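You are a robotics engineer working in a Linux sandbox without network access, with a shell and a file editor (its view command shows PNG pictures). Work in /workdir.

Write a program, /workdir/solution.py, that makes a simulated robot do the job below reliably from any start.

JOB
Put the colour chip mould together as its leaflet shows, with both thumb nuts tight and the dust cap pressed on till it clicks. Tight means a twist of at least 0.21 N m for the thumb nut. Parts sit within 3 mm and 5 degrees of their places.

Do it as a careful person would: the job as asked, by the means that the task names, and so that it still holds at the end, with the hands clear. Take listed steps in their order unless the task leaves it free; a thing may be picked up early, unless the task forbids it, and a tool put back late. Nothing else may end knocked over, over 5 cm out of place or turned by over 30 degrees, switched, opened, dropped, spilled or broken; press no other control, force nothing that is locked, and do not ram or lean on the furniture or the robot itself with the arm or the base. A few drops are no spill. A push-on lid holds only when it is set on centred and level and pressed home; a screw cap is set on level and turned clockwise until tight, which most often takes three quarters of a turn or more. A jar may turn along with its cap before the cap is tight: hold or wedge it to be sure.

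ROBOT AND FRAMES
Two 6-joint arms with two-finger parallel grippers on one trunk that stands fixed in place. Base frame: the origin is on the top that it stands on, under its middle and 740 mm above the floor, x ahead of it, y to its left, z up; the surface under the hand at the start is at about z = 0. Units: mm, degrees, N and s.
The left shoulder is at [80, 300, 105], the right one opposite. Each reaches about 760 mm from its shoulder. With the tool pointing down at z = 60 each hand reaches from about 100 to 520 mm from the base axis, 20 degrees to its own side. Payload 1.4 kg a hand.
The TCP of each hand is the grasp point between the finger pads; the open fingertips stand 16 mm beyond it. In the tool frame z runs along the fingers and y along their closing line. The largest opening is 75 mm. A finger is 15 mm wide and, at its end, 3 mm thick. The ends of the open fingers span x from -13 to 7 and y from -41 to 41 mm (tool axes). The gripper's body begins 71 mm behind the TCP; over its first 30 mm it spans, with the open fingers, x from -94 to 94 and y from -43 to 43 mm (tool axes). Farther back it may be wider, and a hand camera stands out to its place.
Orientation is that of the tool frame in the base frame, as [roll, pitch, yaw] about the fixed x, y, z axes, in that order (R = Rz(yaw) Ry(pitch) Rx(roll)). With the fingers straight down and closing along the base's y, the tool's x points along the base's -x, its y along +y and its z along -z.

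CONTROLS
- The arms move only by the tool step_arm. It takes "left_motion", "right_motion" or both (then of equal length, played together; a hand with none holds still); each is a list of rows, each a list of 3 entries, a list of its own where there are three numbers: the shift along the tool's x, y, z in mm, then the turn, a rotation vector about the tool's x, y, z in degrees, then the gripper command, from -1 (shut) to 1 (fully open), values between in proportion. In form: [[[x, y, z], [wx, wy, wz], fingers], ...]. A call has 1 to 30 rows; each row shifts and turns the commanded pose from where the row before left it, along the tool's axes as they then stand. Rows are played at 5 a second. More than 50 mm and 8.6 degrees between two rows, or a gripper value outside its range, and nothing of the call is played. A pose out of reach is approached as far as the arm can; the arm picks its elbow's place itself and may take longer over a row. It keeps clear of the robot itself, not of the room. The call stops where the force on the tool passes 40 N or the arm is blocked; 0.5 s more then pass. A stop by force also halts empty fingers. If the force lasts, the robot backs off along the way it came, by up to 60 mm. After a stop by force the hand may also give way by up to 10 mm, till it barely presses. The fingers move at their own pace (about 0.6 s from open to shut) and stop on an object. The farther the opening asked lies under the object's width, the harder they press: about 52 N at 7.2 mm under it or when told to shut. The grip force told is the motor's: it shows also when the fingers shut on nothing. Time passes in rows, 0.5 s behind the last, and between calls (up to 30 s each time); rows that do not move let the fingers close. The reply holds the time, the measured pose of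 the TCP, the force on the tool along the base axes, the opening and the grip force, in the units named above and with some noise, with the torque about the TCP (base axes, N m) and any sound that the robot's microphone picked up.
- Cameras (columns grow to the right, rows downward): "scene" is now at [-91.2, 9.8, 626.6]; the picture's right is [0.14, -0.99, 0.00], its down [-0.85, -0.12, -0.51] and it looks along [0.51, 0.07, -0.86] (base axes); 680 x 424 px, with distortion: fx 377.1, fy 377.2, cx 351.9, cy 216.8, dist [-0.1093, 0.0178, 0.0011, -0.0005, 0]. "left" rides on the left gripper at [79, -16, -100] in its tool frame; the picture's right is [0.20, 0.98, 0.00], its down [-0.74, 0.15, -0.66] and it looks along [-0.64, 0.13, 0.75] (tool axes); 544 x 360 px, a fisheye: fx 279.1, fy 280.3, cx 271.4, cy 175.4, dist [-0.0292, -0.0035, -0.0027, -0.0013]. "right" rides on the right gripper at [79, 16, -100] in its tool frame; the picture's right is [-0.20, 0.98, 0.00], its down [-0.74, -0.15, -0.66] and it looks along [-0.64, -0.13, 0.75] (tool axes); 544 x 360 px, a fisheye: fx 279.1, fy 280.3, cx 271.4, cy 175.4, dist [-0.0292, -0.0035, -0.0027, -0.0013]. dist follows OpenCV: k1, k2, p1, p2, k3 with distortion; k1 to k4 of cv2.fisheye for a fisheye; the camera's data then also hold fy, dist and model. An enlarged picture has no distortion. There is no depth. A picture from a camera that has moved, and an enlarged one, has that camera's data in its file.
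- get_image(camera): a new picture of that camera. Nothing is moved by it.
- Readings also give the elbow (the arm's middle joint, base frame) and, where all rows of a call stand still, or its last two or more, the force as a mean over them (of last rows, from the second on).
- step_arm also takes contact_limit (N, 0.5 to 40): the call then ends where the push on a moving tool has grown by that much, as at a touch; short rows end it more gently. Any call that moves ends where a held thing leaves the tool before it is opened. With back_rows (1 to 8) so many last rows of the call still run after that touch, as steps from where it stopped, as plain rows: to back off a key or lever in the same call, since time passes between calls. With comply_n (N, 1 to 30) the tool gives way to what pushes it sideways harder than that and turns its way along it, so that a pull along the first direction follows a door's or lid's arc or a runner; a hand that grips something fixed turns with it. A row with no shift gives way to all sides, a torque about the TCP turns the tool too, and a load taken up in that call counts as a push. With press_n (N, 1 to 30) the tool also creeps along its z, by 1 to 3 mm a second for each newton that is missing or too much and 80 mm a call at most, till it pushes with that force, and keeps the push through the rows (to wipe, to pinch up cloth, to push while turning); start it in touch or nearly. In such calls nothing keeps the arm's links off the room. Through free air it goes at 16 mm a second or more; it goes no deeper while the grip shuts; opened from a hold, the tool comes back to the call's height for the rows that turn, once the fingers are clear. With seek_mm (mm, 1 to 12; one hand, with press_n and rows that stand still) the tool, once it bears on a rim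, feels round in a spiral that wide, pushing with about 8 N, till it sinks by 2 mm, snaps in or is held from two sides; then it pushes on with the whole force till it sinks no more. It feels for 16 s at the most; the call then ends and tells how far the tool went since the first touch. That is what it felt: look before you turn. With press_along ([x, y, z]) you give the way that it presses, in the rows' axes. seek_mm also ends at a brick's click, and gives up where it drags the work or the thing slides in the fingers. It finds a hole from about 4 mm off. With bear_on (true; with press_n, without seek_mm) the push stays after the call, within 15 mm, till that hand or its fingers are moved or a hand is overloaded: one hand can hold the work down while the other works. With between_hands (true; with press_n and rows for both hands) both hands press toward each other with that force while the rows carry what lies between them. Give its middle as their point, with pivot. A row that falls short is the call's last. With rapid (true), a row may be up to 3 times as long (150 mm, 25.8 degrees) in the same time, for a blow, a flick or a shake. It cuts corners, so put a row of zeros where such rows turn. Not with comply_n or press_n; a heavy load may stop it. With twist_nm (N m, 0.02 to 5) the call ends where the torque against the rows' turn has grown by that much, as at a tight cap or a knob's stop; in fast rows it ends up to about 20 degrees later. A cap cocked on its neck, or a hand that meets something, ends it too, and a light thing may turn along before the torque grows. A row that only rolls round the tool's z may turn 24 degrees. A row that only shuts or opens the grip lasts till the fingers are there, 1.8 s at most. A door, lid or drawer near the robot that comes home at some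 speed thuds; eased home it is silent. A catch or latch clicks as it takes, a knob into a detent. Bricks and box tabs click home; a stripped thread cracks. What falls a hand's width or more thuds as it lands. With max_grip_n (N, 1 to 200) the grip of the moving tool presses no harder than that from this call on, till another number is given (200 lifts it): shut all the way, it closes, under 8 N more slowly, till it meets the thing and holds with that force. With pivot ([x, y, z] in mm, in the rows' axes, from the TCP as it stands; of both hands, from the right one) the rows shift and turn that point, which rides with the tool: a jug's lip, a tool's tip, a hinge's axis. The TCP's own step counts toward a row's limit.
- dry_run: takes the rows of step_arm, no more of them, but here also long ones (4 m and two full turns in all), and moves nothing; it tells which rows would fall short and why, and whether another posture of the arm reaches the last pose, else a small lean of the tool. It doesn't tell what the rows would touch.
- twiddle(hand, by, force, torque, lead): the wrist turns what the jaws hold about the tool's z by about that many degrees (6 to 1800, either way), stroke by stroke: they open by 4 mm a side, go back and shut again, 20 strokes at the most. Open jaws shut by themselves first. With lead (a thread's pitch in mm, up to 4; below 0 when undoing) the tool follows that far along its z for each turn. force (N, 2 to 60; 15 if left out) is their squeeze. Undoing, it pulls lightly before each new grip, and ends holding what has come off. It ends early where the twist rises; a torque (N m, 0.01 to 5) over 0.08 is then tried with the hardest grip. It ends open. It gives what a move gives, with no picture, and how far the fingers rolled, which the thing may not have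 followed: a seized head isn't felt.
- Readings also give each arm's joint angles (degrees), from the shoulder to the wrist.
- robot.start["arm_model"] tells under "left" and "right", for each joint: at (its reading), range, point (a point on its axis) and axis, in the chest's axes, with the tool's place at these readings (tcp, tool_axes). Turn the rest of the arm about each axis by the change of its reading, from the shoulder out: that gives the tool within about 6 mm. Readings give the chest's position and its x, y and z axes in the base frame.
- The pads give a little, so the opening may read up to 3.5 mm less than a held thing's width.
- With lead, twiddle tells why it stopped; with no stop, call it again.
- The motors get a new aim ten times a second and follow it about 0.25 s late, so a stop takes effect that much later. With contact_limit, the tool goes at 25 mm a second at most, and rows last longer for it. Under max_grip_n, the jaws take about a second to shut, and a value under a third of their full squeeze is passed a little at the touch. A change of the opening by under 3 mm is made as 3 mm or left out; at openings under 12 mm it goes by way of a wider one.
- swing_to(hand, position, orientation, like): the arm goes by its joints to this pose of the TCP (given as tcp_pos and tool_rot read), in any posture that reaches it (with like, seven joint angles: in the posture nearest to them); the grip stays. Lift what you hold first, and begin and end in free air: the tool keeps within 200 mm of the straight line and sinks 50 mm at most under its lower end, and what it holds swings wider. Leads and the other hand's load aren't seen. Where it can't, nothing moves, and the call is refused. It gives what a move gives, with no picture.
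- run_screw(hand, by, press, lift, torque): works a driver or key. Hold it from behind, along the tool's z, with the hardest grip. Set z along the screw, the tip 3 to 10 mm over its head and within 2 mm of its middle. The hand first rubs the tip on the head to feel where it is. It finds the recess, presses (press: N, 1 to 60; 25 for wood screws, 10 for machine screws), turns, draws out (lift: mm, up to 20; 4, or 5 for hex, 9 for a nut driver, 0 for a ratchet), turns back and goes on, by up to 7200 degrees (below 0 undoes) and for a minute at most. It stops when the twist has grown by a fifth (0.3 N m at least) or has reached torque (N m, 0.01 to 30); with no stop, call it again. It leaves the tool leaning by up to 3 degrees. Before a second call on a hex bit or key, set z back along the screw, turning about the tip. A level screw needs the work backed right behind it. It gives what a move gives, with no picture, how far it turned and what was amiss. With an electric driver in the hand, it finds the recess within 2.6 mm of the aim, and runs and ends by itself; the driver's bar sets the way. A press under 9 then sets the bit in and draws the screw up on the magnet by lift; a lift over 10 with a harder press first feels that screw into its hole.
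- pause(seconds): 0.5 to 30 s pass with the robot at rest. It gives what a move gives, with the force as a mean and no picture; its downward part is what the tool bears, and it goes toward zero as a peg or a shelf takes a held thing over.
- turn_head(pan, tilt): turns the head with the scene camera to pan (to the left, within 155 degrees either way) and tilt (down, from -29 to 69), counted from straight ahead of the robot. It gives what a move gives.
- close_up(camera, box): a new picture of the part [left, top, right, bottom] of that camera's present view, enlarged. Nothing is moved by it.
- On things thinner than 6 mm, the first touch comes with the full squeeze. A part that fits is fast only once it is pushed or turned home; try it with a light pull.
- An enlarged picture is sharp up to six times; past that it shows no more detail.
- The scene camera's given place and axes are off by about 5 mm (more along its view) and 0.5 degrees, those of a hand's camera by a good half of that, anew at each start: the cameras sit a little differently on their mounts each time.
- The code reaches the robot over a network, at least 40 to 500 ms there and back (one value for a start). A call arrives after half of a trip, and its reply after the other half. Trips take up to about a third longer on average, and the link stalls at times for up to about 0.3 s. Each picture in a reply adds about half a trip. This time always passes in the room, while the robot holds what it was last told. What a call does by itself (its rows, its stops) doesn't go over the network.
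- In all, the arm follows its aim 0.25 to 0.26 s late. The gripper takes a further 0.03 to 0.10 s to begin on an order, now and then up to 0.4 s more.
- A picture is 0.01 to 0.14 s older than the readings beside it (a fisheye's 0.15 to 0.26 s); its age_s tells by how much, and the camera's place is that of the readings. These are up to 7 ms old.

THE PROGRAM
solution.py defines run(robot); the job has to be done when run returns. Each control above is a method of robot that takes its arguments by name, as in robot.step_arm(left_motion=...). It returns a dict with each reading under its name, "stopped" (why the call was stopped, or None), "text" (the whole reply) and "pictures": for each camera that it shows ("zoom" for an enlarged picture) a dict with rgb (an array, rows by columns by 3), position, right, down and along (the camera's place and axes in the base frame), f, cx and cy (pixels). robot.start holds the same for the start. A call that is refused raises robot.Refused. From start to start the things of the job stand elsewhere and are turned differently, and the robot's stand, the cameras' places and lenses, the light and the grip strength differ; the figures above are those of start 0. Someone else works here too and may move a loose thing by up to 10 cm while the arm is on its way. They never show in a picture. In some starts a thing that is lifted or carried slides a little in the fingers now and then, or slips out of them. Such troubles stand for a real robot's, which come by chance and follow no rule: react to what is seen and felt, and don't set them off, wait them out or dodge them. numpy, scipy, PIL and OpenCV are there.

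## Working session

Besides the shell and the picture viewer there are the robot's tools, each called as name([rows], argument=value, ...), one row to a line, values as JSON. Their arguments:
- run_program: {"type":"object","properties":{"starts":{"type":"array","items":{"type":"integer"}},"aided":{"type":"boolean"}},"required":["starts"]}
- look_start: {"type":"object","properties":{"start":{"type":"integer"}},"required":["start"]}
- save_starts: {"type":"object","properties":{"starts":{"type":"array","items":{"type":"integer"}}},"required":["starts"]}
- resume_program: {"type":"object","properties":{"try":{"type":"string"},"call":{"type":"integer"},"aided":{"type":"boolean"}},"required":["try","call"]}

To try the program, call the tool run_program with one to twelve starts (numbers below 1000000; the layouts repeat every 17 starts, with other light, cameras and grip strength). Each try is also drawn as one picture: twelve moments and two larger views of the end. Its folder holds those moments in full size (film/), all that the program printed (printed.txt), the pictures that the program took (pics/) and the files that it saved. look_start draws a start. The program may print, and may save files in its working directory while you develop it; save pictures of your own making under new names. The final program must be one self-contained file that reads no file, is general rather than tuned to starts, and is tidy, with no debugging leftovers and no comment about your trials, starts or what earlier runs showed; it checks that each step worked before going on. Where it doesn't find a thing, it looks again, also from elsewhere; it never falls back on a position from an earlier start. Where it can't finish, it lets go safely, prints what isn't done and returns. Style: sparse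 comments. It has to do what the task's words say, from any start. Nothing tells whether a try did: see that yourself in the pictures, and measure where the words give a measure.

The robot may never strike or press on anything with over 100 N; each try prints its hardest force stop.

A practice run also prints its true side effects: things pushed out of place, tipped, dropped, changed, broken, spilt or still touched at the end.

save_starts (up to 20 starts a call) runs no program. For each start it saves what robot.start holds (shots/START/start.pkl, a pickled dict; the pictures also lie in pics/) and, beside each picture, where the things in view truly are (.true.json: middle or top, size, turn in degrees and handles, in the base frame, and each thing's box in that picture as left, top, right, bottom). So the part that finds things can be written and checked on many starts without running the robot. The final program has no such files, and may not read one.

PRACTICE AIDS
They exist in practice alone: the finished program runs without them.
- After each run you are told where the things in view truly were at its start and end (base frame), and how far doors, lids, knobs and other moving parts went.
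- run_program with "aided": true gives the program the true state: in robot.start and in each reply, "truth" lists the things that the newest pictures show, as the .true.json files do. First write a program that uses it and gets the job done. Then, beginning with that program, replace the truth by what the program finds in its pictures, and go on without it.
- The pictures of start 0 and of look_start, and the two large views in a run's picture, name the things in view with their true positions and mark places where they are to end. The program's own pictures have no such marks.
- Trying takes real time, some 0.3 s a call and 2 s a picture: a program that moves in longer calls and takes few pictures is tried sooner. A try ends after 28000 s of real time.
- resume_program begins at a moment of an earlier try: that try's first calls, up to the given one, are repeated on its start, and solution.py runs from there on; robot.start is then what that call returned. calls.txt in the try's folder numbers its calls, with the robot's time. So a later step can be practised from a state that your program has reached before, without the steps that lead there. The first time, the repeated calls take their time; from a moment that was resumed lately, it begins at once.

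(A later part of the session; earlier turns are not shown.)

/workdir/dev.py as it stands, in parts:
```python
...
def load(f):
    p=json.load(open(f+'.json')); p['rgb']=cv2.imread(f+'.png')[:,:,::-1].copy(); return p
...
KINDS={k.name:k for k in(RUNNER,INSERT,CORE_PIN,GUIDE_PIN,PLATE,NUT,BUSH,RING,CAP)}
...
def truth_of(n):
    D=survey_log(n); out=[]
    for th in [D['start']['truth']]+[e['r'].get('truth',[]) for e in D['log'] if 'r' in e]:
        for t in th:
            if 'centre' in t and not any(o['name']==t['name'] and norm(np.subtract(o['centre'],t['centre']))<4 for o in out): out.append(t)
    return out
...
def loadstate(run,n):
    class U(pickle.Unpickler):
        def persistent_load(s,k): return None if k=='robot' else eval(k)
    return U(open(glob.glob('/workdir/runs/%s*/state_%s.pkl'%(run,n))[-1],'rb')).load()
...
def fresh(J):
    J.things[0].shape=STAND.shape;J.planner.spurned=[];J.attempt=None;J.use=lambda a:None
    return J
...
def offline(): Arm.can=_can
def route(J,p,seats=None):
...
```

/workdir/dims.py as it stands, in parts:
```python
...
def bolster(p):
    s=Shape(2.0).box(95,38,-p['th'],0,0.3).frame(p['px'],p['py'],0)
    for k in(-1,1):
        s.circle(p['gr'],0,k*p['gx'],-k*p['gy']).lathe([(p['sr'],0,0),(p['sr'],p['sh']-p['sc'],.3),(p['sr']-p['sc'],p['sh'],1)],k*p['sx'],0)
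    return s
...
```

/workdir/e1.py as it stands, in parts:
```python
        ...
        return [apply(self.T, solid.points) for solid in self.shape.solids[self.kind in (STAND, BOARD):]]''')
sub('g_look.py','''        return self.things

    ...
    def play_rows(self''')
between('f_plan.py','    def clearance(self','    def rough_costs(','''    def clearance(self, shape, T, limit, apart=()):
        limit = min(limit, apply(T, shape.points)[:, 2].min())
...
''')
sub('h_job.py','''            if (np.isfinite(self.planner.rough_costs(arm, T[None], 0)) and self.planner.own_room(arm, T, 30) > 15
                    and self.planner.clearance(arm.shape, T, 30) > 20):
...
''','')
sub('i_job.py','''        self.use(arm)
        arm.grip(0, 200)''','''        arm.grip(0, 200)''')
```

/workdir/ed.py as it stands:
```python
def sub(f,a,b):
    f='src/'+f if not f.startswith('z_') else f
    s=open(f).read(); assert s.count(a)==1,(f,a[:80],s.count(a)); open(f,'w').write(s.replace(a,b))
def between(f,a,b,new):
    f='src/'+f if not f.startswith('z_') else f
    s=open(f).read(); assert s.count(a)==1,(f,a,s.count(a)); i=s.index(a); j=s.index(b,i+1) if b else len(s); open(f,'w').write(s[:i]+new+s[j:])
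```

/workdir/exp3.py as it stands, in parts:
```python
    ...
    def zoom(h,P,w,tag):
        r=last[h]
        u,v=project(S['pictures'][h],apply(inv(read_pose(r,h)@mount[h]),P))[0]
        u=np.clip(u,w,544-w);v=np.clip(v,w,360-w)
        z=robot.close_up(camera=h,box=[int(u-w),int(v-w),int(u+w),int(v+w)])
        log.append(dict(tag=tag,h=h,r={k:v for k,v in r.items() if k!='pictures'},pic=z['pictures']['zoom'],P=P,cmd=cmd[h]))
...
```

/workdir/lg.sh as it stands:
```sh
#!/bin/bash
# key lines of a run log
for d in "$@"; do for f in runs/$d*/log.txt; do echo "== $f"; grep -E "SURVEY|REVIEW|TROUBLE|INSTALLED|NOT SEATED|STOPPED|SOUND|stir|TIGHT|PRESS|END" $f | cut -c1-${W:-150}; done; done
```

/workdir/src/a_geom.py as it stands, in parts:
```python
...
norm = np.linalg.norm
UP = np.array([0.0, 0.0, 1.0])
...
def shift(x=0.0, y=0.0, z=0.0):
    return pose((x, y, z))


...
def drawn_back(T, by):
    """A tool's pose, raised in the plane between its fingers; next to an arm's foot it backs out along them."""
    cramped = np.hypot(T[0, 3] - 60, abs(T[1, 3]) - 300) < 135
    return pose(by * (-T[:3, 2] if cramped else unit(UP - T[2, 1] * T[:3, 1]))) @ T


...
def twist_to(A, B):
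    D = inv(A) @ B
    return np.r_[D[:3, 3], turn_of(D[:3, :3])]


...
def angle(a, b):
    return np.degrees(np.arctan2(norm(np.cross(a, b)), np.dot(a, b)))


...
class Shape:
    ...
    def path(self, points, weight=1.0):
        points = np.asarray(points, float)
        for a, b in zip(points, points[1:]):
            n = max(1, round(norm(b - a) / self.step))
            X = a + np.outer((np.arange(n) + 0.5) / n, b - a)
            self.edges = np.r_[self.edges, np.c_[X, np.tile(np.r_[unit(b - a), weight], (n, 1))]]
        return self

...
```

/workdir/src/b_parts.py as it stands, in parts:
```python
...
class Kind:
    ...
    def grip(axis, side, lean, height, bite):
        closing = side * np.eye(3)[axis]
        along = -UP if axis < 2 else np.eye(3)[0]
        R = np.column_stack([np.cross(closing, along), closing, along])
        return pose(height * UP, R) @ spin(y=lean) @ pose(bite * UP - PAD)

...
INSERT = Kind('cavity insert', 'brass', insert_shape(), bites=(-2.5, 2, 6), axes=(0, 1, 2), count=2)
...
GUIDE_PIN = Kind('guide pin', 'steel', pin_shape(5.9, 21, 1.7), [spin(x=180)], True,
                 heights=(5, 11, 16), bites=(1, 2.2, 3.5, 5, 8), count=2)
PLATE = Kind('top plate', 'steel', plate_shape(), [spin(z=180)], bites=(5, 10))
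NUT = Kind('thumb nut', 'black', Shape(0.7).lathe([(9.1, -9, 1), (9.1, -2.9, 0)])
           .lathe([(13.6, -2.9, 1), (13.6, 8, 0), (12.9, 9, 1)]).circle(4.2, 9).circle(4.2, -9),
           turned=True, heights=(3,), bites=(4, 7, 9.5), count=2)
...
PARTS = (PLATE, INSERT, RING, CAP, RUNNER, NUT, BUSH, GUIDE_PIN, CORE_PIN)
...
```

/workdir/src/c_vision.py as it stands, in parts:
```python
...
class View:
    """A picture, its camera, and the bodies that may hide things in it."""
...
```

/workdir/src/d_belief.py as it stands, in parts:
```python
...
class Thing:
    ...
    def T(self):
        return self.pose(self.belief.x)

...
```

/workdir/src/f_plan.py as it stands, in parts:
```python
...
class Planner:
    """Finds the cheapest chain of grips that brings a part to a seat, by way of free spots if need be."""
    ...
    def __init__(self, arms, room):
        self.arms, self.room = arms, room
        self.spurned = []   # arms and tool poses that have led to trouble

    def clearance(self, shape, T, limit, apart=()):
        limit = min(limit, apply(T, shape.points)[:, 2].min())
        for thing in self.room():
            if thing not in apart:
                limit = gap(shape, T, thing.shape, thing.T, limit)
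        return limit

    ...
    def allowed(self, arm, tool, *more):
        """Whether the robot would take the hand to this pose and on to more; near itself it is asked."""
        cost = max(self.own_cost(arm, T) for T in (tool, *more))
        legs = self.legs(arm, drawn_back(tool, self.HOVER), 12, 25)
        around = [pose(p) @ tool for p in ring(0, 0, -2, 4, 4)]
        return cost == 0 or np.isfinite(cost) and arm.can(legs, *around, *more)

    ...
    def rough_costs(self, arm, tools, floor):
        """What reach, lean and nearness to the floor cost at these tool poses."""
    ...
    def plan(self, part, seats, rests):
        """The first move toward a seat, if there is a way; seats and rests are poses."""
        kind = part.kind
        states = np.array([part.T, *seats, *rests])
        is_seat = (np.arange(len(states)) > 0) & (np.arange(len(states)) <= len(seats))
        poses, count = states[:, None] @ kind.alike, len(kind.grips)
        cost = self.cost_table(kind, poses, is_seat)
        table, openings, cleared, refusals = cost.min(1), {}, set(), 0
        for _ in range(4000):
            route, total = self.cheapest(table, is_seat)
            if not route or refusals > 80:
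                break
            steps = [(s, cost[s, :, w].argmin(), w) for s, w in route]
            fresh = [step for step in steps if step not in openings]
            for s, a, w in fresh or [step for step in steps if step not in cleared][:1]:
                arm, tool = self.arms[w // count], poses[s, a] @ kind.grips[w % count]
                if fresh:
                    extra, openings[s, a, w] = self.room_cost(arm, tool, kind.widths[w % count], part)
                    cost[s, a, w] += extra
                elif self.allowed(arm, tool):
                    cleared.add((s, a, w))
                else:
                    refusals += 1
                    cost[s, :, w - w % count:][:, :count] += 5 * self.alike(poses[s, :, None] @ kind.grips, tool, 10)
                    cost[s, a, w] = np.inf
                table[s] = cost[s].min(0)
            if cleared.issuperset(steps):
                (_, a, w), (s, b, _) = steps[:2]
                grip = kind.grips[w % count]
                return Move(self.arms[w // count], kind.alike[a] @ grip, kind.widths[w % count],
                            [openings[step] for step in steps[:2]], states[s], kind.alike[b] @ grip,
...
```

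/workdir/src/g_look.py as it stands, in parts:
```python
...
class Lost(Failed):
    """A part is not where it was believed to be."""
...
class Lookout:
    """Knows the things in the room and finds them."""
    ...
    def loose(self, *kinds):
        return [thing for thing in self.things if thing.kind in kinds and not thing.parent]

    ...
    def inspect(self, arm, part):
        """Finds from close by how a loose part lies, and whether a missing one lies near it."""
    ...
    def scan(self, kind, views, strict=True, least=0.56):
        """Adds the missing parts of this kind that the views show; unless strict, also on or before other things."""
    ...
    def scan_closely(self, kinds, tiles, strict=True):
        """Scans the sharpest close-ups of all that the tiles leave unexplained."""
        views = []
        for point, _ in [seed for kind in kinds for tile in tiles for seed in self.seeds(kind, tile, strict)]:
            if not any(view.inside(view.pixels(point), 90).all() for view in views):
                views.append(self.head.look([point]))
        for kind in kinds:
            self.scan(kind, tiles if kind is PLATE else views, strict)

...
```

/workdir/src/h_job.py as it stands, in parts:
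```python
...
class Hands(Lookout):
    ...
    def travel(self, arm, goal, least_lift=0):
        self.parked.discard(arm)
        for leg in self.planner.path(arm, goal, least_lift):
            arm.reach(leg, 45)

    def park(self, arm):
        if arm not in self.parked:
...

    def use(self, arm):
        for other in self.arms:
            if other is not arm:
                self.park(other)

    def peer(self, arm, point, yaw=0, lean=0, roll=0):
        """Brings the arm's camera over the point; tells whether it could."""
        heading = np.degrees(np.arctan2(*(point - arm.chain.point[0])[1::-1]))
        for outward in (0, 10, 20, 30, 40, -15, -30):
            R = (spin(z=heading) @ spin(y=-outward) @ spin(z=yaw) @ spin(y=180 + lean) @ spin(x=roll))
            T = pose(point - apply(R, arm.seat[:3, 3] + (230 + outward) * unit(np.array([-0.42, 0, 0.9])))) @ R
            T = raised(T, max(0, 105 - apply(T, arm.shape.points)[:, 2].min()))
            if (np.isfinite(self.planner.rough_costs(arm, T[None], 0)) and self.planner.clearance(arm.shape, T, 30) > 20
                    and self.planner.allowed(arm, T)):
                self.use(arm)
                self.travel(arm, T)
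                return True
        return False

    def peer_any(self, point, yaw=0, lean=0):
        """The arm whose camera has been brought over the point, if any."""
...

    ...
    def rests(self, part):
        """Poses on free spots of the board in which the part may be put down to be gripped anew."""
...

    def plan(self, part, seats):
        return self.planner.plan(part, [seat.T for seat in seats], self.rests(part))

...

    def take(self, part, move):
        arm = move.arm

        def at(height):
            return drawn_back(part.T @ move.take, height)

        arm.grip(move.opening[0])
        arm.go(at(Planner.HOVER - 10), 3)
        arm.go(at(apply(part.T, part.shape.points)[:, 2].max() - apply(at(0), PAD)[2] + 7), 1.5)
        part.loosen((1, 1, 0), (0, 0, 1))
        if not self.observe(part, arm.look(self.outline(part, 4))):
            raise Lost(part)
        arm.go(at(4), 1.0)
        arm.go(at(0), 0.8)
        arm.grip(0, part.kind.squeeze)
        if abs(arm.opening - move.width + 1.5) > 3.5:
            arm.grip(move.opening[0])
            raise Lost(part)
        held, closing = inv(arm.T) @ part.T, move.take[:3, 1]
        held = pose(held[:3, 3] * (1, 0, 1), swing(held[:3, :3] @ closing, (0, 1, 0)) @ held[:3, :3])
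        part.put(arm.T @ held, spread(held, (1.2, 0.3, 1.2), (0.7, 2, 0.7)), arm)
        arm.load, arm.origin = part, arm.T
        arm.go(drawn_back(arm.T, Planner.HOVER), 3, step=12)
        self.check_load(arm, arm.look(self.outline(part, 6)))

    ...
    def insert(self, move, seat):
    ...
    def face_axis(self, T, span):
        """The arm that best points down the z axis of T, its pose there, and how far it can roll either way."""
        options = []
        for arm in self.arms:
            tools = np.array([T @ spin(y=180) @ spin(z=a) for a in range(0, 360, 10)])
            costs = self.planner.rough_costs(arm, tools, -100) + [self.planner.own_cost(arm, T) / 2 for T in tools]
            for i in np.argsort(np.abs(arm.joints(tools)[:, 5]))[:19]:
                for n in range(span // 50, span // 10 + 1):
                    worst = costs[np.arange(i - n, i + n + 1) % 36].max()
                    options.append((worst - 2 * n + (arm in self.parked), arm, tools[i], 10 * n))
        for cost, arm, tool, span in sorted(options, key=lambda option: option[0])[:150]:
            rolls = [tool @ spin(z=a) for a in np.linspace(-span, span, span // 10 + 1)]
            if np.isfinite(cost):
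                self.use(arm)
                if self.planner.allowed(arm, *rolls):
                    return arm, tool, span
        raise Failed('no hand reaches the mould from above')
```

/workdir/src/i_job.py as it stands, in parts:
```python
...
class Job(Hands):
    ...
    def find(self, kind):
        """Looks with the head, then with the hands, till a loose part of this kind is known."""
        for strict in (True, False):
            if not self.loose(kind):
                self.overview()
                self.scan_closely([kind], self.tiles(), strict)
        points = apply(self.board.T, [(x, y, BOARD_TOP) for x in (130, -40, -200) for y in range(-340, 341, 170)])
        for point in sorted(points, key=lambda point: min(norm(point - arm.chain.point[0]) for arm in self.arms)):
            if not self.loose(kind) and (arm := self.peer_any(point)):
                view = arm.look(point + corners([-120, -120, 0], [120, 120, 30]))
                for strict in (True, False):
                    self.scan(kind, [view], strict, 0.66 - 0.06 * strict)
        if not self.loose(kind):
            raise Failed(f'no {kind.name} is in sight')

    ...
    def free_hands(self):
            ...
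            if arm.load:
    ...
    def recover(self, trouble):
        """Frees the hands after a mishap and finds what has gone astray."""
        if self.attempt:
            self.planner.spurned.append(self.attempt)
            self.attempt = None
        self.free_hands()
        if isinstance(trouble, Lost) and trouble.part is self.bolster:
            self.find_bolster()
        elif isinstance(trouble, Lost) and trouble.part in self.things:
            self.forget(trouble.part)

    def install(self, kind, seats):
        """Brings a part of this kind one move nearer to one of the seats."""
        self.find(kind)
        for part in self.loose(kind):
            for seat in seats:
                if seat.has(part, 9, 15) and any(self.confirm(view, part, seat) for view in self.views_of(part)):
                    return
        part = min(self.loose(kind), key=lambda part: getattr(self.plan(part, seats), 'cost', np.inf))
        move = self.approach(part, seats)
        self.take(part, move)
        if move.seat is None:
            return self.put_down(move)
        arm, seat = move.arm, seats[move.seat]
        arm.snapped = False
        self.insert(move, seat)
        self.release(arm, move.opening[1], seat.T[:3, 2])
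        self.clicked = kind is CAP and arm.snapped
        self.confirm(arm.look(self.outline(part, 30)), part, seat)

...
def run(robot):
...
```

```bash
cd /workdir; cat > tsurvey.py <<'E'
from dev import *
import time
VERB=os.environ.get('V','')
_c=Lookout.candidates
def _cand(s,k,*a):
    r=_c(s,k,*a)
    if VERB and VERB in k.name+' all': print('  ',k.name,['%s %.2f/%.0f'%(f.T[:3,3].round().astype(int),f.score,f.evidence) for f,v in r[:k.count+3]])
    return r
Lookout.candidates=_cand
def check(run):
    d=glob.glob('runs/'+run)[0];n=min(int(re.findall(r'state_(\d+)',f)[0]) for f in glob.glob(d+'/state_*'))
    J=fresh(loadstate(run,n));L=int(run.split('start')[1])%17
    fs=[f[:-4] for f in sorted(glob.glob(d+'/pics/*zoom.png')) if int(os.path.basename(f)[:3])<=n+2]
    views=[View(load(f),J.head) for f in fs][6:]
    J.things=[t for t in J.things if t.kind not in PARTS[1:]];t0=time.time()
    for k in PARTS[1:]: J.scan(k,views)
    try: th=truth_of(L)
    except IndexError: print(run,[(p.kind.name,p.T[:3,3].round()) for p in J.loose(GUIDE_PIN)]);return
    tb=[t for t in th if 'bolster' in t['name']][0]; off=J.bolster.T[:3,3]-(np.array(tb['centre'])-(0,0,12));out='%s L%d %d views %.0fs'%(run,L,len(views),time.time()-t0)
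    for t in th:
        k=KINDS.get(t['name'])
        if not k: continue
        c=np.array(t['centre'])+off
        P=min((p for p in J.things if p.kind is k),key=lambda p:norm(p.T[:3,3]-c),default=None)
        if P is None or norm(P.T[:3,3]-c)>18: out+=' MISS %s %s'%(k.name,c.round()); continue
        tilt=angle(P.T[:3,2],UP); tt=t['tilt']
        if len(k.alike)==48: tilt=min(tilt,180-tilt); tt=min(tt,180-tt)
        if abs(tilt-tt)>10: out+=' tilt %s %d/%d'%(k.name,tilt,tt)
    print(out,flush=True)
for r in sys.argv[1:]: check(r)
E
(V=guide python3 tsurvey.py 025_start34 025_start35 025_start36 025_start37 025_start38 021_start17 > /tmp/a.txt 2>&1 &  V=guide python3 tsurvey.py 025_start40 025_start41 025_start43 021_start20 021_start23 021_start26 > /tmp/b.txt 2>&1; wait); cat /tmp/a.txt /tmp/b.txt | cut -c1-200
```

```text
   guide pin ['[427 237  36] 0.93/50', '[461 -18  36] 0.69/25', '[ 29 -33   5] 0.66/21', '[160 124  20] 0.53/4', '[161 199  18] 0.52/3']
025_start34 L0 24 views 74s
   guide pin ['[414 310  11] 0.94/52', '[459 150  29] 0.78/36', '[173 256  44] 0.62/17', '[158 142  15] 0.55/6', '[161 100   8] 0.52/2']
025_start35 L1 21 views 75s
   guide pin ['[429 393  32] 0.88/51', '[450 300  32] 0.81/41', '[512 -86  17] 0.96/20', '[367 133  27] 0.62/9', '[157  62  15] 0.56/6']
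025_start36 L2 21 views 68s
   guide pin ['[450 139  29] 0.80/38', '[447 168  29] 0.79/37', '[134  40  14] 0.89/19', '[367  31  24] 0.63/10', '[ 479 -139   19] 0.56/8']
025_start37 L3 19 views 60s
   guide pin ['[450 294  36] 0.93/58', '[451 176  31] 0.88/50', '[166 155  10] 0.65/16', '[30 33 22] 0.60/13', '[164  31  12] 0.52/2']
025_start38 L4 20 views 72s
   guide pin ['[430 236  36] 0.92/48', '[340 -44  44] 0.74/29', '[339 -24  36] 0.69/25', '[467 -20  31] 0.66/21', '[466 -63  15] 0.68/20']
021_start17 L0 31 views 119s MISS guide pin [469. -19.  29.] MISS sprue bush [ 461. -355.   25.] MISS locating ring [ 371. -256.   14.] MISS thumb nut [ 165. -125.   13.]
   guide pin ['[427 122  34] 0.89/52', '[ 442 -245   35] 0.78/36', '[ 374 -161   26] 0.58/6', '[159  54  16] 0.53/4']
025_start40 L6 22 views 72s MISS thumb nut [ 182. -407.   17.] MISS thumb nut [ 169. -356.   17.]
   guide pin ['[496 175   2] 0.98/49', '[446 -32  30] 0.83/42', '[ 208 -167   21] 0.66/13', '[ 347 -441    3] 0.57/8', '[159  70  13] 0.53/4']
025_start41 L7 18 views 71s tilt cavity insert 168/13
   guide pin ['[460 110  35] 0.84/45', '[462  67  38] 0.71/28', '[ 470 -249   23] 0.69/25', '[182 -22  12] 0.77/19', '[464  19  32] 0.61/15']
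025_start43 L9 20 views 75s tilt cavity insert 171/13
   guide pin ['[291 152  17] 0.90/25', '[354 106  62] 0.62/17', '[ 275 -301   12] 0.76/15', '[314 113  24] 0.55/6', '[228 112  32] 0.53/4']
021_start20 L3 26 views 73s MISS guide pin [452. 168.  29.] MISS core pin [453. 246.  23.] MISS guide pin [456. 139.  29.] MISS core pin [ 491. -138.   12.] MISS sprue bush [ 389. -264.   25.] MISS lo
   guide pin ['[433 120  35] 0.90/53', '[ 176 -180   15] 0.70/22', '[ 367 -234   24] 0.68/19', '[165  13  15] 0.57/10', '[167  83  11] 0.58/9']
021_start23 L6 25 views 99s MISS guide pin [ 452. -248.   29.] MISS sprue bush [ 278. -446.   25.] MISS locating ring [ 410. -409.   14.] MISS dust cap [ 345. -468.   16.] MISS thumb nut [ 187. -409. 
   guide pin ['[460 114  31] 0.85/46', '[460  71  37] 0.72/29', '[363 -24  21] 0.69/24', '[ 456 -238   31] 0.64/19', '[ 214 -310   30] 0.63/17']
021_start26 L9 25 views 95s tilt cavity insert 171/13 MISS dust cap [ 390. -381.   16.] MISS thumb nut [ 164. -317.   10.]
```

```bash
cd /workdir; python3 - <<'E'
from dev import *
for run in ('025_start41','025_start43','025_start40'):
    d=glob.glob('runs/'+run)[0];n=min(int(re.findall(r'state_(\d+)',f)[0]) for f in glob.glob(d+'/state_*'))
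    J=loadstate(run,n);print(run,[(p.kind.name,p.T[:3,3].round(),p.T[:3,2]) for p in J.loose(INSERT,NUT)])
E
W=170 ./lg.sh 025_start41 025_start43 | grep -E "==|TROUBLE"
```

```text
025_start41 [('cavity insert', array([ 81., -52.,  13.]), array([-0., -0.,  1.])), ('cavity insert', array([154.,  21.,  19.]), array([-0.26,  0.02,  0.97])), ('thumb nut', array([ 453., -424.,   14.]), array([-0.07, -1.  ,  0.01])), ('thumb nut', array([ 175., -154.,   17.]), array([-0.01,  0.01,  1.  ]))]
025_start43 [('cavity insert', array([197., 113.,  21.]), array([-0., -0.,  1.])), ('cavity insert', array([156., -30.,  17.]), array([-0.06, -0.13, -0.99])), ('thumb nut', array([ 189., -227.,   18.]), array([-0.01,  0.01,  1.  ])), ('thumb nut', array([ 165., -320.,   10.]), array([-0.11,  0.07,  0.99]))]
025_start40 [('cavity insert', array([356.,  83.,  21.]), array([-0.,  0.,  1.])), ('cavity insert', array([326.,  11.,  21.]), array([-0.,  0.,  1.]))]
== runs/025_start41/log.txt
  624 TROUBLE the right arm does not get to its goal call 153 in ['install', 'take', 'go', 'reach']
  647 TROUBLE the right arm does not get to its goal call 170 in ['install', 'take', 'go', 'reach']
 1137 TROUBLE the guide pin is not where it was call 383 in ['install', 'approach', 'inspect']
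 1578 TROUBLE the thumb nut is not where it was call 576 in ['install', 'approach']
 1640 TROUBLE the thumb nut is not where it was call 606 in ['install', 'approach']
 1700 TROUBLE the thumb nut is not where it was call 635 in ['install', 'approach']
 1736 TROUBLE the thumb nut is not where it was call 655 in ['install', 'approach', 'inspect']
== runs/025_start43/log.txt
 1086 TROUBLE the guide pin is not where it was call 404 in ['install', 'approach', 'inspect']
 1449 TROUBLE the thumb nut is not where it was call 565 in ['install', 'approach']
 1522 TROUBLE the thumb nut is not where it was call 601 in ['install', 'approach']
 1596 TROUBLE the thumb nut is not where it was call 636 in ['install', 'approach']
 1639 TROUBLE the thumb nut is not where it was call 663 in ['install', 'approach']
 1682 TROUBLE the thumb nut is not where it was call 689 in ['install', 'approach']
 1808 TROUBLE the thumb nut is not where it was call 766 in ['screw_down', 'work', 'look']
```

```bash
cd /workdir; python3 - <<'E'
from ed import *
sub('f_plan.py','''        self.spurned = []   # arms and tool poses that have led to trouble
''','''        self.spurned = []   # arms and tool poses that have led to trouble
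        self.refusals = 0
''')
sub('f_plan.py','table, openings, cleared, refusals = cost.min(1), {}, set(), 0','table, openings, cleared, self.refusals = cost.min(1), {}, set(), 0')
sub('f_plan.py','if not route or refusals > 80','if not route or self.refusals > 80')
sub('f_plan.py','                    refusals += 1','                    self.refusals += 1')
sub('h_job.py','''    def use(self, arm):
        for other''','''    def use(self, arm):
        """Parks all arms but this one."""
        for other''')
sub('h_job.py','''            if (np.isfinite(self.planner.rough_costs(arm, T[None], 0)) and self.planner.clearance(arm.shape, T, 30) > 20
                    and self.planner.allowed(arm, T)):
                self.use(arm)
                self.travel(arm, T)
                return True
''','''            if np.isfinite(self.planner.rough_costs(arm, T[None], 0)) and self.planner.clearance(arm.shape, T, 30) > 20:
                self.use(arm)
                if self.planner.allowed(arm, T):
                    self.travel(arm, T)
                    return True
''')
between('h_job.py','    def plan(self, part, seats):','    def take(self','''    def plan(self, part, seats, thorough=True):
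        """The next move for a part; if the robot refuses poses, one arm may be in the other's way."""
        move = self.planner.plan(part, [seat.T for seat in seats], self.rests(part))
        if self.planner.refusals and len(self.parked) < 2 and (thorough or not move):
            self.use(None)
            return self.plan(part, seats)
        return move

    def approach(self, part, seats, move):
        """Looks at the part from close by and settles on a way to grip it."""
        for yaw in (0, 60, -60, 0, 0):
            if move:
                arm = move.arm
                self.attempt = arm, part.T @ move.take
                self.use(arm)
                self.travel(arm, drawn_back(part.T @ move.take, Planner.HOVER))
                arm.grip(min(75, move.width + 25))
            elif not (arm := self.peer_any(part.T[:3, 3], yaw)):
                continue
            self.inspect(arm, part)
            move = self.plan(part, seats, thorough=False)
            if move and move.arm is arm:
                off = twist_to(arm.T, drawn_back(part.T @ move.take, Planner.HOVER))
                if norm(off[:3]) < 28 and norm(off[3:]) < 25:
                    self.attempt = arm, part.T @ move.take
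                    return move
        raise Lost(part)

''')
sub('i_job.py','''        part = min(self.loose(kind), key=lambda part: getattr(self.plan(part, seats), 'cost', np.inf))
        move = self.approach(part, seats)
''','''        moves = {part: self.plan(part, seats) for part in self.loose(kind)}
        part = min(moves, key=lambda part: getattr(moves[part], 'cost', np.inf))
        move = self.approach(part, seats, moves[part])
''')
sub('i_job.py','''        for arm in self.arms:
            self.park(arm)
        return self.head''','''        self.use(None)
        return self.head''')
sub('i_job.py','''        self.free_hands()
        for arm in self.arms:
            self.park(arm)
''','''        self.free_hands()
        self.use(None)
''')
sub('g_look.py','''        """Scans the sharpest close-ups of all that the tiles leave unexplained."""''','''        """Scans the sharpest close-ups of all that the tiles leave unexplained."""''')
sub('g_look.py','self.scan(kind, tiles if kind is PLATE else views, strict)','self.scan(kind, tiles if kind is PLATE else views, strict, 0.56 if strict else 0.68)')
sub('i_job.py','self.scan(kind, [view], strict, 0.66 - 0.06 * strict)','self.scan(kind, [view], strict, 0.6 if strict else 0.68)')
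sub('z_debug.py','_MAXT=7','_MAXT=9')
E
./build.sh z_debug.py; python3 - <<'E'
import sys;sys.path.insert(0,'/workdir')
from dev import *
offline()
J=fresh(loadstate('025_start37',51));J.planner.refusals=0
for p in J.loose(INSERT): route(J,p)
s=J.seats[8];print([ (a.name,T[:3,3],sp) for a,T,sp in [J.face_axis(s.T@shift(z=12),100) for s in J.seats[8:10]]])
E
```

```text
cavity insert [151.05 288.46  19.63] [-0.25 -0.    0.97] 1.2s asked 1
    left cost 73.5 own 25.2 [151. 294.  33.] z [-0.03 -0.43 -0.9 ] x [-0.55 -0.75  0.37] [-39. -13. 147.  65.  72.  14.] -> [215. -42.  34.] [-0.43 -0.25 -0.87] [0. 0. 1.] None [48, 48]
cavity insert [254.37 157.1   21.03] [-0. -0.  1.] 0.4s asked 1
    left cost 23.4 own 0.0 [256. 157.  40.] z [-0.12 -0.03 -0.99] x [-0.96 -0.26  0.13] [ 26.   9. 117.  60.  85.  41.] -> [143. 160.  48.] [ 0.01 -0.   -1.  ] [-0.14 -0.    0.99] 0 [48, 48]
[('left', array([133.36, 210.94,  83.96]), 20), ('left', array([141.99,  51.17,  84.47]), 80)]
```

run_program(starts=[56,59,61,62,63,64,65,66], aided=true)

```text
start 56: the program ran to its end; ended at 1646 s after 986 calls; force stops 0; side effects: none; picture: runs/028_start56/film.png
truly, at the start (base frame, mm): mould bolster middle [245.0, 15.0, 42.0], turned -90.0 degrees; cavity insert middle [325.0, 260.0, 21.0], turned 32.0 degrees; guide pin middle [438.0, 51.0, 29.0], turned -82.0 degrees; core pin middle [457.0, 313.0, 23.0], turned 85.0 degrees; cavity insert middle [331.0, 187.0, 21.0], turned -41.0 degrees; guide pin middle [450.0, 135.0, 29.0], turned -58.0 degrees; core pin middle [471.0, 221.0, 15.0], turned 32.0 degrees; runner block middle [89.0, 58.0, 13.0], turned -96.0 degrees; top plate middle [390.0, -5.0, 23.0], turned -90.0 degrees; sprue bush middle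 [299.0, -175.0, 25.0], turned -95.0 degrees; locating ring middle [394.0, -260.0, 14.0], turned -96.0 degrees; dust cap middle [311.0, -269.0, 16.0], turned -100.0 degrees; thumb nut middle [156.0, -70.0, 10.0], turned -94.0 degrees; thumb nut middle [213.0, -179.0, 17.0], turned -178.0 degrees; orange t-shirt middle [353.0, 464.0, 32.0], its own corners (two of the hem, then the upper outer ends) [[393.0, 417.0, 2.0], [353.0, 481.0, 1.0], [372.0, 575.0, 7.0], [422.0, 495.0, 13.0]], the middle of its top edge [374.0, 584.0, 4.0], 19% lying open; folded orange t-shirt middle [281.0, -428.0, 31.0], turned -89.0 degrees
truly, at the end (base frame, mm): mould bolster middle [246.0, 16.0, 42.0], turned -90.0 degrees; cavity insert middle [246.0, -12.0, 31.0], turned -90.0 degrees; guide pin middle [262.0, 74.0, 39.0], turned -122.0 degrees; core pin middle [235.0, 53.0, 43.0], turned 76.0 degrees; cavity insert middle [246.0, 44.0, 31.0], turned 90.0 degrees; guide pin middle [229.0, -42.0, 39.0], turned -96.0 degrees; core pin middle [257.0, -22.0, 42.0], turned -8.0 degrees; top plate middle [246.0, 17.0, 51.0], turned -90.0 degrees; locating ring middle [246.0, 17.0, 63.0], turned -44.0 degrees; dust cap middle [246.0, 16.0, 78.0], turned -47.0 degrees; thumb nut middle [245.0, -64.0, 67.0], turned 174.0 degrees; thumb nut middle [246.0, 96.0, 67.0], turned -168.0 degrees; folded orange t-shirt middle [281.0, -428.0, 31.0], turned -89.0 degrees; orange t-shirt middle [353.0, 464.0, 32.0], its own corners (two of the hem, then the upper outer ends) [[393.0, 417.0, 2.0], [353.0, 481.0, 1.0], [372.0, 575.0, 7.0], [422.0, 495.0, 13.0]], the middle of its top edge [374.0, 584.0, 4.0], 19% lying open; folded orange t-shirt middle [279.0, -436.0, 10.0], turned -91.0 degrees;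 air compressor power switch middle [615.0, 666.0, 43.0], turned to -0.0 degrees (shut 0.0, open 50.0)
truly, parts that move: air compressor power switch turns from 0 (shut) to 50 (open) degrees: -0 at the start, -0 to -0 on the way, -0 at the end
The mould is together, its nuts are tight and the cap has clicked.

start 59: the program ran to its end; ended at 1695 s after 1078 calls; force stops 0; side effects: none; picture: runs/028_start59/film.png
truly, at the start (base frame, mm): mould bolster middle [245.0, 15.0, 42.0], turned -90.0 degrees; cavity insert middle [156.0, 50.0, 19.0], turned 97.0 degrees; guide pin middle [421.0, 206.0, 29.0], turned -80.0 degrees; core pin middle [436.0, 255.0, 23.0], turned -23.0 degrees; cavity insert middle [252.0, 332.0, 21.0], turned 67.0 degrees; guide pin middle [426.0, 327.0, 29.0], turned 81.0 degrees; core pin middle [427.0, 145.0, 23.0], turned -76.0 degrees; runner block middle [200.0, 221.0, 21.0], turned 156.0 degrees; top plate middle [390.0, -5.0, 23.0], turned -90.0 degrees; sprue bush middle [448.0, -255.0, 25.0], turned -75.0 degrees; locating ring middle [330.0, -258.0, 14.0], turned -167.0 degrees; dust cap middle [397.0, -249.0, 16.0], turned -90.0 degrees; thumb nut middle [184.0, -117.0, 17.0], turned 1.0 degrees; thumb nut middle [156.0, -3.0, 12.0], turned -29.0 degrees; orange t-shirt middle [353.0, 464.0, 32.0], its own corners (two of the hem, then the upper outer ends) [[393.0, 417.0, 2.0], [353.0, 481.0, 1.0], [372.0, 575.0, 7.0], [422.0, 495.0, 13.0]], the middle of its top edge [374.0, 584.0, 4.0], 19% lying open; folded orange t-shirt middle [281.0, -428.0, 31.0], turned -89.0 degrees
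truly, at the end (base frame, mm): mould bolster middle [245.0, 16.0, 42.0], turned -90.0 degrees; guide pin middle [261.0, 74.0, 39.0], turned -158.0 degrees; core pin middle [234.0, 53.0, 43.0], turned -28.0 degrees; cavity insert middle [245.0, -12.0, 31.0], turned -90.0 degrees; guide pin middle [228.0, -42.0, 39.0], turned 28.0 degrees; core pin middle [255.0, -21.0, 42.0], turned -91.0 degrees; top plate middle [244.0, 16.0, 51.0], turned -90.0 degrees; locating ring middle [243.0, 16.0, 63.0], turned -151.0 degrees; dust cap middle [244.0, 16.0, 78.0], turned -62.0 degrees; thumb nut middle [245.0, 96.0, 67.0], turned 63.0 degrees; thumb nut middle [244.0, -64.0, 67.0], turned 20.0 degrees; orange t-shirt middle [353.0, 464.0, 32.0], its own corners (two of the hem, then the upper outer ends) [[393.0, 417.0, 2.0], [353.0, 481.0, 1.0], [372.0, 575.0, 7.0], [422.0, 495.0, 13.0]], the middle of its top edge [374.0, 584.0, 4.0], 19% lying open; folded orange t-shirt middle [281.0, -428.0, 31.0], turned -89.0 degrees; folded orange t-shirt middle [279.0, -436.0, 10.0], turned -91.0 degrees; air compressor power switch middle [615.0, 666.0, 43.0], turned to -0.0 degrees (shut 0.0, open 50.0)
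truly, parts that move: air compressor power switch turns from 0 (shut) to 50 (open) degrees: -0 at the start, -0 to -0 on the way, -0 at the end
The mould is together, its nuts are tight and the cap has clicked.

start 61: the program ran to its end; ended at 1930 s after 1507 calls; force stops 0; side effects: none; picture: runs/028_start61/film.png
truly, at the start (base frame, mm): mould bolster middle [244.0, 28.0, 42.0], turned -90.0 degrees; cavity insert middle [151.0, 335.0, 18.0], turned 133.0 degrees; guide pin middle [487.0, 268.0, 6.0], turned 95.0 degrees; core pin middle [168.0, -35.0, 23.0], turned 71.0 degrees; cavity insert middle [332.0, 288.0, 21.0], turned -166.0 degrees; guide pin middle [473.0, 300.0, 21.0], turned 126.0 degrees; core pin middle [187.0, -64.0, 23.0], turned 18.0 degrees; runner block middle [280.0, 257.0, 21.0], turned 16.0 degrees; top plate middle [389.0, 7.0, 23.0], turned -90.0 degrees; sprue bush middle [435.0, -119.0, 25.0], turned 166.0 degrees; locating ring middle [356.0, -234.0, 14.0], turned 8.0 degrees; dust cap middle [195.0, -217.0, 16.0], turned -108.0 degrees; thumb nut middle [446.0, -164.0, 17.0], turned -103.0 degrees; thumb nut middle [289.0, -241.0, 17.0], turned -34.0 degrees; orange t-shirt middle [353.0, 464.0, 32.0], its own corners (two of the hem, then the upper outer ends) [[393.0, 417.0, 2.0], [353.0, 481.0, 1.0], [372.0, 575.0, 7.0], [422.0, 495.0, 13.0]], the middle of its top edge [374.0, 584.0, 4.0], 19% lying open; folded orange t-shirt middle [281.0, -428.0, 31.0], turned -89.0 degrees
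truly, at the end (base frame, mm): mould bolster middle [244.0, 28.0, 42.0], turned -90.0 degrees; cavity insert middle [151.0, 335.0, 18.0], turned 133.0 degrees; guide pin middle [487.0, 268.0, 6.0], turned 95.0 degrees; core pin middle [168.0, -35.0, 23.0], turned 71.0 degrees; cavity insert middle [244.0, 55.0, 31.0], turned 89.0 degrees; guide pin middle [473.0, 300.0, 21.0], turned 126.0 degrees; core pin middle [187.0, -64.0, 23.0], turned 18.0 degrees; runner block middle [244.0, 27.0, 31.0], turned -91.0 degrees; top plate middle [389.0, 7.0, 23.0], turned -90.0 degrees; sprue bush middle [435.0, -119.0, 25.0], turned 166.0 degrees; locating ring middle [356.0, -234.0, 14.0], turned 8.0 degrees; dust cap middle [195.0, -217.0, 16.0], turned -108.0 degrees; thumb nut middle [446.0, -164.0, 17.0], turned -103.0 degrees; thumb nut middle [289.0, -241.0, 17.0], turned -34.0 degrees; folded orange t-shirt middle [281.0, -428.0, 31.0], turned -89.0 degrees; orange t-shirt middle [353.0, 464.0, 32.0], its own corners (two of the hem, then the upper outer ends) [[393.0, 417.0, 2.0], [353.0, 481.0, 1.0], [372.0, 575.0, 7.0], [422.0, 495.0, 13.0]], the middle of its top edge [374.0, 584.0, 4.0], 19% lying open
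Not done: setting in the cavity insert and all after it (the cavity insert is not where it was)

start 62: the program ran to its end; ended at 1432 s after 836 calls; force stops 0; side effects: none; picture: runs/028_start62/film.png
truly, at the start (base frame, mm): mould bolster middle [245.0, 15.0, 42.0], turned -90.0 degrees; cavity insert middle [43.0, 123.0, 13.0], turned 25.0 degrees; guide pin middle [464.0, 116.0, 29.0], turned 71.0 degrees; core pin middle [435.0, 157.0, 23.0], turned -172.0 degrees; cavity insert middle [236.0, 214.0, 21.0], turned -97.0 degrees; guide pin middle [456.0, 314.0, 29.0], turned 176.0 degrees; core pin middle [427.0, 299.0, 23.0], turned -14.0 degrees; runner block middle [332.0, 280.0, 21.0], turned 38.0 degrees; top plate middle [390.0, -5.0, 23.0], turned -90.0 degrees; sprue bush middle [442.0, -152.0, 25.0], turned 33.0 degrees; locating ring middle [213.0, -241.0, 14.0], turned 117.0 degrees; dust cap middle [338.0, -259.0, 16.0], turned 20.0 degrees; thumb nut middle [179.0, -141.0, 17.0], turned 37.0 degrees; thumb nut middle [447.0, -228.0, 17.0], turned -92.0 degrees; orange t-shirt middle [353.0, 464.0, 32.0], its own corners (two of the hem, then the upper outer ends) [[393.0, 417.0, 2.0], [353.0, 481.0, 1.0], [372.0, 575.0, 7.0], [422.0, 495.0, 13.0]], the middle of its top edge [374.0, 584.0, 4.0], 19% lying open; folded orange t-shirt middle [281.0, -428.0, 31.0], turned -89.0 degrees
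truly, at the end (base frame, mm): mould bolster middle [245.0, 15.0, 42.0], turned -90.0 degrees; guide pin middle [229.0, -42.0, 39.0], turned 48.0 degrees; core pin middle [234.0, 53.0, 43.0], turned -169.0 degrees; cavity insert middle [245.0, -13.0, 31.0], turned -90.0 degrees; guide pin middle [261.0, 73.0, 39.0], turned 79.0 degrees; core pin middle [256.0, -22.0, 42.0], turned -48.0 degrees; runner block middle [245.0, 15.0, 31.0], turned -91.0 degrees; top plate middle [245.0, 15.0, 51.0], turned -90.0 degrees; locating ring middle [245.0, 14.0, 63.0], turned -48.0 degrees; dust cap middle [245.0, 15.0, 78.0], turned 45.0 degrees; thumb nut middle [246.0, 95.0, 67.0], turned 88.0 degrees; thumb nut middle [244.0, -65.0, 67.0], turned -125.0 degrees; orange t-shirt middle [353.0, 464.0, 32.0], its own corners (two of the hem, then the upper outer ends) [[393.0, 417.0, 2.0], [353.0, 481.0, 1.0], [372.0, 575.0, 7.0], [422.0, 495.0, 13.0]], the middle of its top edge [374.0, 584.0, 4.0], 19% lying open; folded orange t-shirt middle [281.0, -428.0, 31.0], turned -89.0 degrees; folded orange t-shirt middle [279.0, -436.0, 10.0], turned -91.0 degrees; air compressor power switch middle [615.0, 666.0, 43.0], turned to -0.0 degrees (shut 0.0, open 50.0)
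truly, parts that move: air compressor power switch turns from 0 (shut) to 50 (open) degrees: -0 at the start, -0 to -0 on the way, -0 at the end
The mould is together, its nuts are tight and the cap has clicked.

start 63: the program ran to its end; ended at 2639 s after 1850 calls; force stops 0; side effects: none; picture: runs/028_start63/film.png
truly, at the start (base frame, mm): mould bolster middle [245.0, 15.0, 42.0], turned -90.0 degrees; cavity insert middle [190.0, 209.0, 21.0], turned 89.0 degrees; guide pin middle [427.0, 290.0, 29.0], turned 134.0 degrees; core pin middle [480.0, 254.0, 5.0], turned 90.0 degrees; cavity insert middle [158.0, 318.0, 19.0], turned 171.0 degrees; guide pin middle [473.0, 307.0, 21.0], turned -180.0 degrees; core pin middle [449.0, 51.0, 23.0], turned 0.0 degrees; runner block middle [264.0, 282.0, 21.0], turned 27.0 degrees; top plate middle [390.0, -5.0, 23.0], turned -90.0 degrees; sprue bush middle [167.0, -193.0, 25.0], turned 7.0 degrees; locating ring middle [437.0, -226.0, 14.0], turned -5.0 degrees; dust cap middle [380.0, -216.0, 16.0], turned -173.0 degrees; thumb nut middle [173.0, -112.0, 17.0], turned -58.0 degrees; thumb nut middle [275.0, -263.0, 17.0], turned -54.0 degrees; orange t-shirt middle [353.0, 464.0, 32.0], its own corners (two of the hem, then the upper outer ends) [[393.0, 417.0, 2.0], [353.0, 481.0, 1.0], [372.0, 575.0, 7.0], [422.0, 495.0, 13.0]], the middle of its top edge [374.0, 584.0, 4.0], 19% lying open; folded orange t-shirt middle [281.0, -428.0, 31.0], turned -89.0 degrees
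truly, at the end (base frame, mm): mould bolster middle [245.0, 15.0, 42.0], turned -90.0 degrees; cavity insert middle [245.0, 44.0, 31.0], turned 90.0 degrees; guide pin middle [427.0, 290.0, 29.0], turned 134.0 degrees; core pin middle [480.0, 254.0, 5.0], turned 90.0 degrees; cavity insert middle [147.0, 314.0, 13.0], turned 179.0 degrees; guide pin middle [473.0, 307.0, 21.0], turned -180.0 degrees; core pin middle [449.0, 51.0, 23.0], turned 0.0 degrees; runner block middle [245.0, 15.0, 31.0], turned -90.0 degrees; top plate middle [390.0, -5.0, 23.0], turned -90.0 degrees; sprue bush middle [167.0, -193.0, 25.0], turned 7.0 degrees; locating ring middle [437.0, -226.0, 14.0], turned -5.0 degrees; dust cap middle [380.0, -216.0, 16.0], turned -173.0 degrees; thumb nut middle [173.0, -112.0, 17.0], turned -58.0 degrees; thumb nut middle [275.0, -263.0, 17.0], turned -54.0 degrees; orange t-shirt middle [330.0, 470.0, 31.0], its own corners (two of the hem, then the upper outer ends) [[348.0, 408.0, 1.0], [342.0, 485.0, 1.0], [385.0, 573.0, 4.0], [410.0, 464.0, 13.0]], the middle of its top edge [392.0, 579.0, 2.0], 19% lying open; folded orange t-shirt middle [281.0, -428.0, 31.0], turned -89.0 degrees
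Not done: setting in the cavity insert and all after it (the cavity insert is not where it was)

start 64: the program ran to its end; ended at 1476 s after 896 calls; force stops 0; side effects: none; picture: runs/028_start64/film.png
truly, at the start (base frame, mm): mould bolster middle [243.0, 25.0, 42.0], turned -91.0 degrees; cavity insert middle [306.0, 316.0, 21.0], turned 1.0 degrees; guide pin middle [442.0, 43.0, 29.0], turned 30.0 degrees; core pin middle [483.0, 276.0, 5.0], turned -100.0 degrees; cavity insert middle [203.0, 213.0, 21.0], turned 45.0 degrees; guide pin middle [449.0, 189.0, 29.0], turned -145.0 degrees; core pin middle [436.0, -48.0, 23.0], turned -143.0 degrees; runner block middle [148.0, 73.0, 17.0], turned -90.0 degrees; top plate middle [387.0, 2.0, 23.0], turned -91.0 degrees; sprue bush middle [190.0, -168.0, 25.0], turned -99.0 degrees; locating ring middle [155.0, -243.0, 13.0], turned -12.0 degrees; dust cap middle [288.0, -249.0, 16.0], turned 90.0 degrees; thumb nut middle [277.0, -197.0, 17.0], turned -102.0 degrees; thumb nut middle [445.0, -137.0, 17.0], turned -18.0 degrees; orange t-shirt middle [353.0, 464.0, 32.0], its own corners (two of the hem, then the upper outer ends) [[393.0, 417.0, 2.0], [353.0, 481.0, 1.0], [372.0, 575.0, 7.0], [422.0, 495.0, 13.0]], the middle of its top edge [374.0, 584.0, 4.0], 19% lying open; folded orange t-shirt middle [281.0, -428.0, 31.0], turned -89.0 degrees
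truly, at the end (base frame, mm): mould bolster middle [243.0, 26.0, 42.0], turned -91.0 degrees; cavity insert middle [242.0, -2.0, 31.0], turned -91.0 degrees; guide pin middle [225.0, -32.0, 39.0], turned 10.0 degrees; core pin middle [233.0, 63.0, 43.0], turned 45.0 degrees; guide pin middle [260.0, 83.0, 39.0], turned 140.0 degrees; core pin middle [253.0, -11.0, 42.0], turned -157.0 degrees; top plate middle [242.0, 26.0, 51.0], turned -91.0 degrees; locating ring middle [243.0, 27.0, 63.0], turned -51.0 degrees; dust cap middle [243.0, 26.0, 78.0], turned -180.0 degrees; thumb nut middle [241.0, -54.0, 67.0], turned -166.0 degrees; thumb nut middle [245.0, 106.0, 67.0], turned 55.0 degrees; folded orange t-shirt middle [281.0, -428.0, 31.0], turned -89.0 degrees; orange t-shirt middle [353.0, 464.0, 32.0], its own corners (two of the hem, then the upper outer ends) [[393.0, 417.0, 2.0], [353.0, 481.0, 1.0], [372.0, 575.0, 7.0], [422.0, 494.0, 13.0]], the middle of its top edge [374.0, 584.0, 4.0], 19% lying open; folded orange t-shirt middle [279.0, -436.0, 10.0], turned -91.0 degrees; air compressor power switch middle [615.0, 666.0, 43.0], turned to -0.0 degrees (shut 0.0, open 50.0)
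truly, parts that move: air compressor power switch turns from 0 (shut) to 50 (open) degrees: -0 at the start, -0 to -0 on the way, -0 at the end
The mould is together, its nuts are tight and the cap has clicked.

start 65: the program ran to its end; ended at 2128 s after 1249 calls; force stops 0; side effects: none; picture: runs/028_start65/film.png
truly, at the start (base frame, mm): mould bolster middle [245.0, 15.0, 42.0], turned -90.0 degrees; cavity insert middle [327.0, 312.0, 21.0], turned -179.0 degrees; guide pin middle [426.0, 128.0, 29.0], turned 27.0 degrees; core pin middle [461.0, 320.0, 23.0], turned 162.0 degrees; cavity insert middle [189.0, 328.0, 21.0], turned -129.0 degrees; guide pin middle [440.0, 287.0, 29.0], turned -55.0 degrees; core pin middle [479.0, 118.0, 5.0], turned -123.0 degrees; runner block middle [152.0, 107.0, 18.0], turned -120.0 degrees; top plate middle [390.0, -5.0, 23.0], turned -90.0 degrees; sprue bush middle [459.0, -267.0, 25.0], turned 70.0 degrees; locating ring middle [450.0, -198.0, 14.0], turned 14.0 degrees; dust cap middle [338.0, -249.0, 16.0], turned -114.0 degrees; thumb nut middle [168.0, -243.0, 17.0], turned -60.0 degrees; thumb nut middle [257.0, -176.0, 17.0], turned -173.0 degrees; orange t-shirt middle [353.0, 464.0, 32.0], its own corners (two of the hem, then the upper outer ends) [[393.0, 417.0, 2.0], [353.0, 481.0, 1.0], [372.0, 575.0, 7.0], [422.0, 495.0, 13.0]], the middle of its top edge [374.0, 584.0, 4.0], 19% lying open; folded orange t-shirt middle [281.0, -428.0, 31.0], turned -89.0 degrees
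truly, at the end (base frame, mm): mould bolster middle [245.0, 15.0, 42.0], turned -90.0 degrees; cavity insert middle [244.0, 44.0, 31.0], turned 90.0 degrees; guide pin middle [261.0, 73.0, 39.0], turned -47.0 degrees; core pin middle [233.0, 53.0, 43.0], turned 145.0 degrees; cavity insert middle [245.0, -13.0, 31.0], turned -90.0 degrees; guide pin middle [229.0, -43.0, 39.0], turned 56.0 degrees; core pin middle [256.0, -23.0, 42.0], turned 84.0 degrees; top plate middle [244.0, 15.0, 51.0], turned -90.0 degrees; locating ring middle [244.0, 14.0, 63.0], turned 55.0 degrees; dust cap middle [244.0, 15.0, 78.0], turned -71.0 degrees; thumb nut middle [245.0, 95.0, 67.0], turned 165.0 degrees; thumb nut middle [244.0, -65.0, 67.0], turned 118.0 degrees; orange t-shirt middle [353.0, 464.0, 32.0], its own corners (two of the hem, then the upper outer ends) [[393.0, 417.0, 2.0], [353.0, 481.0, 1.0], [372.0, 575.0, 7.0], [422.0, 494.0, 13.0]], the middle of its top edge [374.0, 584.0, 4.0], 19% lying open; folded orange t-shirt middle [281.0, -428.0, 31.0], turned -89.0 degrees; folded orange t-shirt middle [279.0, -436.0, 10.0], turned -91.0 degrees; air compressor power switch middle [615.0, 666.0, 43.0], turned to -0.0 degrees (shut 0.0, open 50.0)
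truly, parts that move: air compressor power switch turns from 0 (shut) to 50 (open) degrees: -0 at the start, -0 to -0 on the way, -0 at the end
The mould is together, its nuts are tight and the cap has clicked.

start 66: the program ran to its end; ended at 1787 s after 1100 calls; force stops 0; side effects: none; picture: runs/028_start66/film.png
truly, at the start (base frame, mm): mould bolster middle [245.0, -85.0, 42.0], turned -90.0 degrees; cavity insert middle [300.0, 57.0, 21.0], turned -28.0 degrees; guide pin middle [472.0, 83.0, 21.0], turned 136.0 degrees; core pin middle [453.0, 208.0, 23.0], turned 51.0 degrees; cavity insert middle [145.0, 195.0, 17.0], turned -152.0 degrees; guide pin middle [440.0, 92.0, 29.0], turned 65.0 degrees; core pin middle [444.0, 172.0, 23.0], turned 141.0 degrees; runner block middle [141.0, -61.0, 10.0], turned 2.0 degrees; top plate middle [390.0, -105.0, 23.0], turned -90.0 degrees; sprue bush middle [453.0, -344.0, 25.0], turned -29.0 degrees; locating ring middle [399.0, -360.0, 14.0], turned 81.0 degrees; dust cap middle [157.0, -284.0, 13.0], turned 138.0 degrees; thumb nut middle [447.0, -71.0, 17.0], turned 112.0 degrees; thumb nut middle [294.0, -344.0, 17.0], turned 123.0 degrees; orange t-shirt middle [353.0, 364.0, 32.0], its own corners (two of the hem, then the upper outer ends) [[393.0, 317.0, 2.0], [353.0, 381.0, 1.0], [372.0, 475.0, 7.0], [422.0, 395.0, 13.0]], the middle of its top edge [374.0, 484.0, 4.0], 19% lying open; blue kit board middle [315.0, -85.0, 12.0], turned -90.0 degrees
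truly, at the end (base frame, mm): mould bolster middle [245.0, -85.0, 42.0], turned -90.0 degrees; cavity insert middle [245.0, -113.0, 31.0], turned -89.0 degrees; guide pin middle [229.0, -143.0, 39.0], turned 97.0 degrees; core pin middle [256.0, -121.0, 42.0], turned 10.0 degrees; cavity insert middle [245.0, -56.0, 31.0], turned 90.0 degrees; guide pin middle [261.0, -27.0, 39.0], turned 8.0 degrees; core pin middle [234.0, -48.0, 43.0], turned 151.0 degrees; top plate middle [246.0, -85.0, 51.0], turned -90.0 degrees; locating ring middle [246.0, -85.0, 63.0], turned 95.0 degrees; dust cap middle [245.0, -85.0, 78.0], turned -161.0 degrees; thumb nut middle [245.0, -5.0, 67.0], turned 168.0 degrees; thumb nut middle [245.0, -165.0, 67.0], turned 73.0 degrees; orange t-shirt middle [353.0, 364.0, 32.0], its own corners (two of the hem, then the upper outer ends) [[393.0, 317.0, 2.0], [353.0, 381.0, 1.0], [372.0, 475.0, 7.0], [422.0, 395.0, 13.0]], the middle of its top edge [374.0, 484.0, 4.0], 19% lying open; folded orange t-shirt middle [281.0, -528.0, 31.0], turned -89.0 degrees; folded orange t-shirt middle [279.0, -536.0, 10.0], turned -91.0 degrees; air compressor power switch middle [615.0, 566.0, 43.0], turned to -0.0 degrees (shut 0.0, open 50.0)
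truly, parts that move: air compressor power switch turns from 0 (shut) to 50 (open) degrees: -0 at the start, -0 to -0 on the way, -0 at the end
The mould is together, its nuts are tight and the cap has clicked.
```

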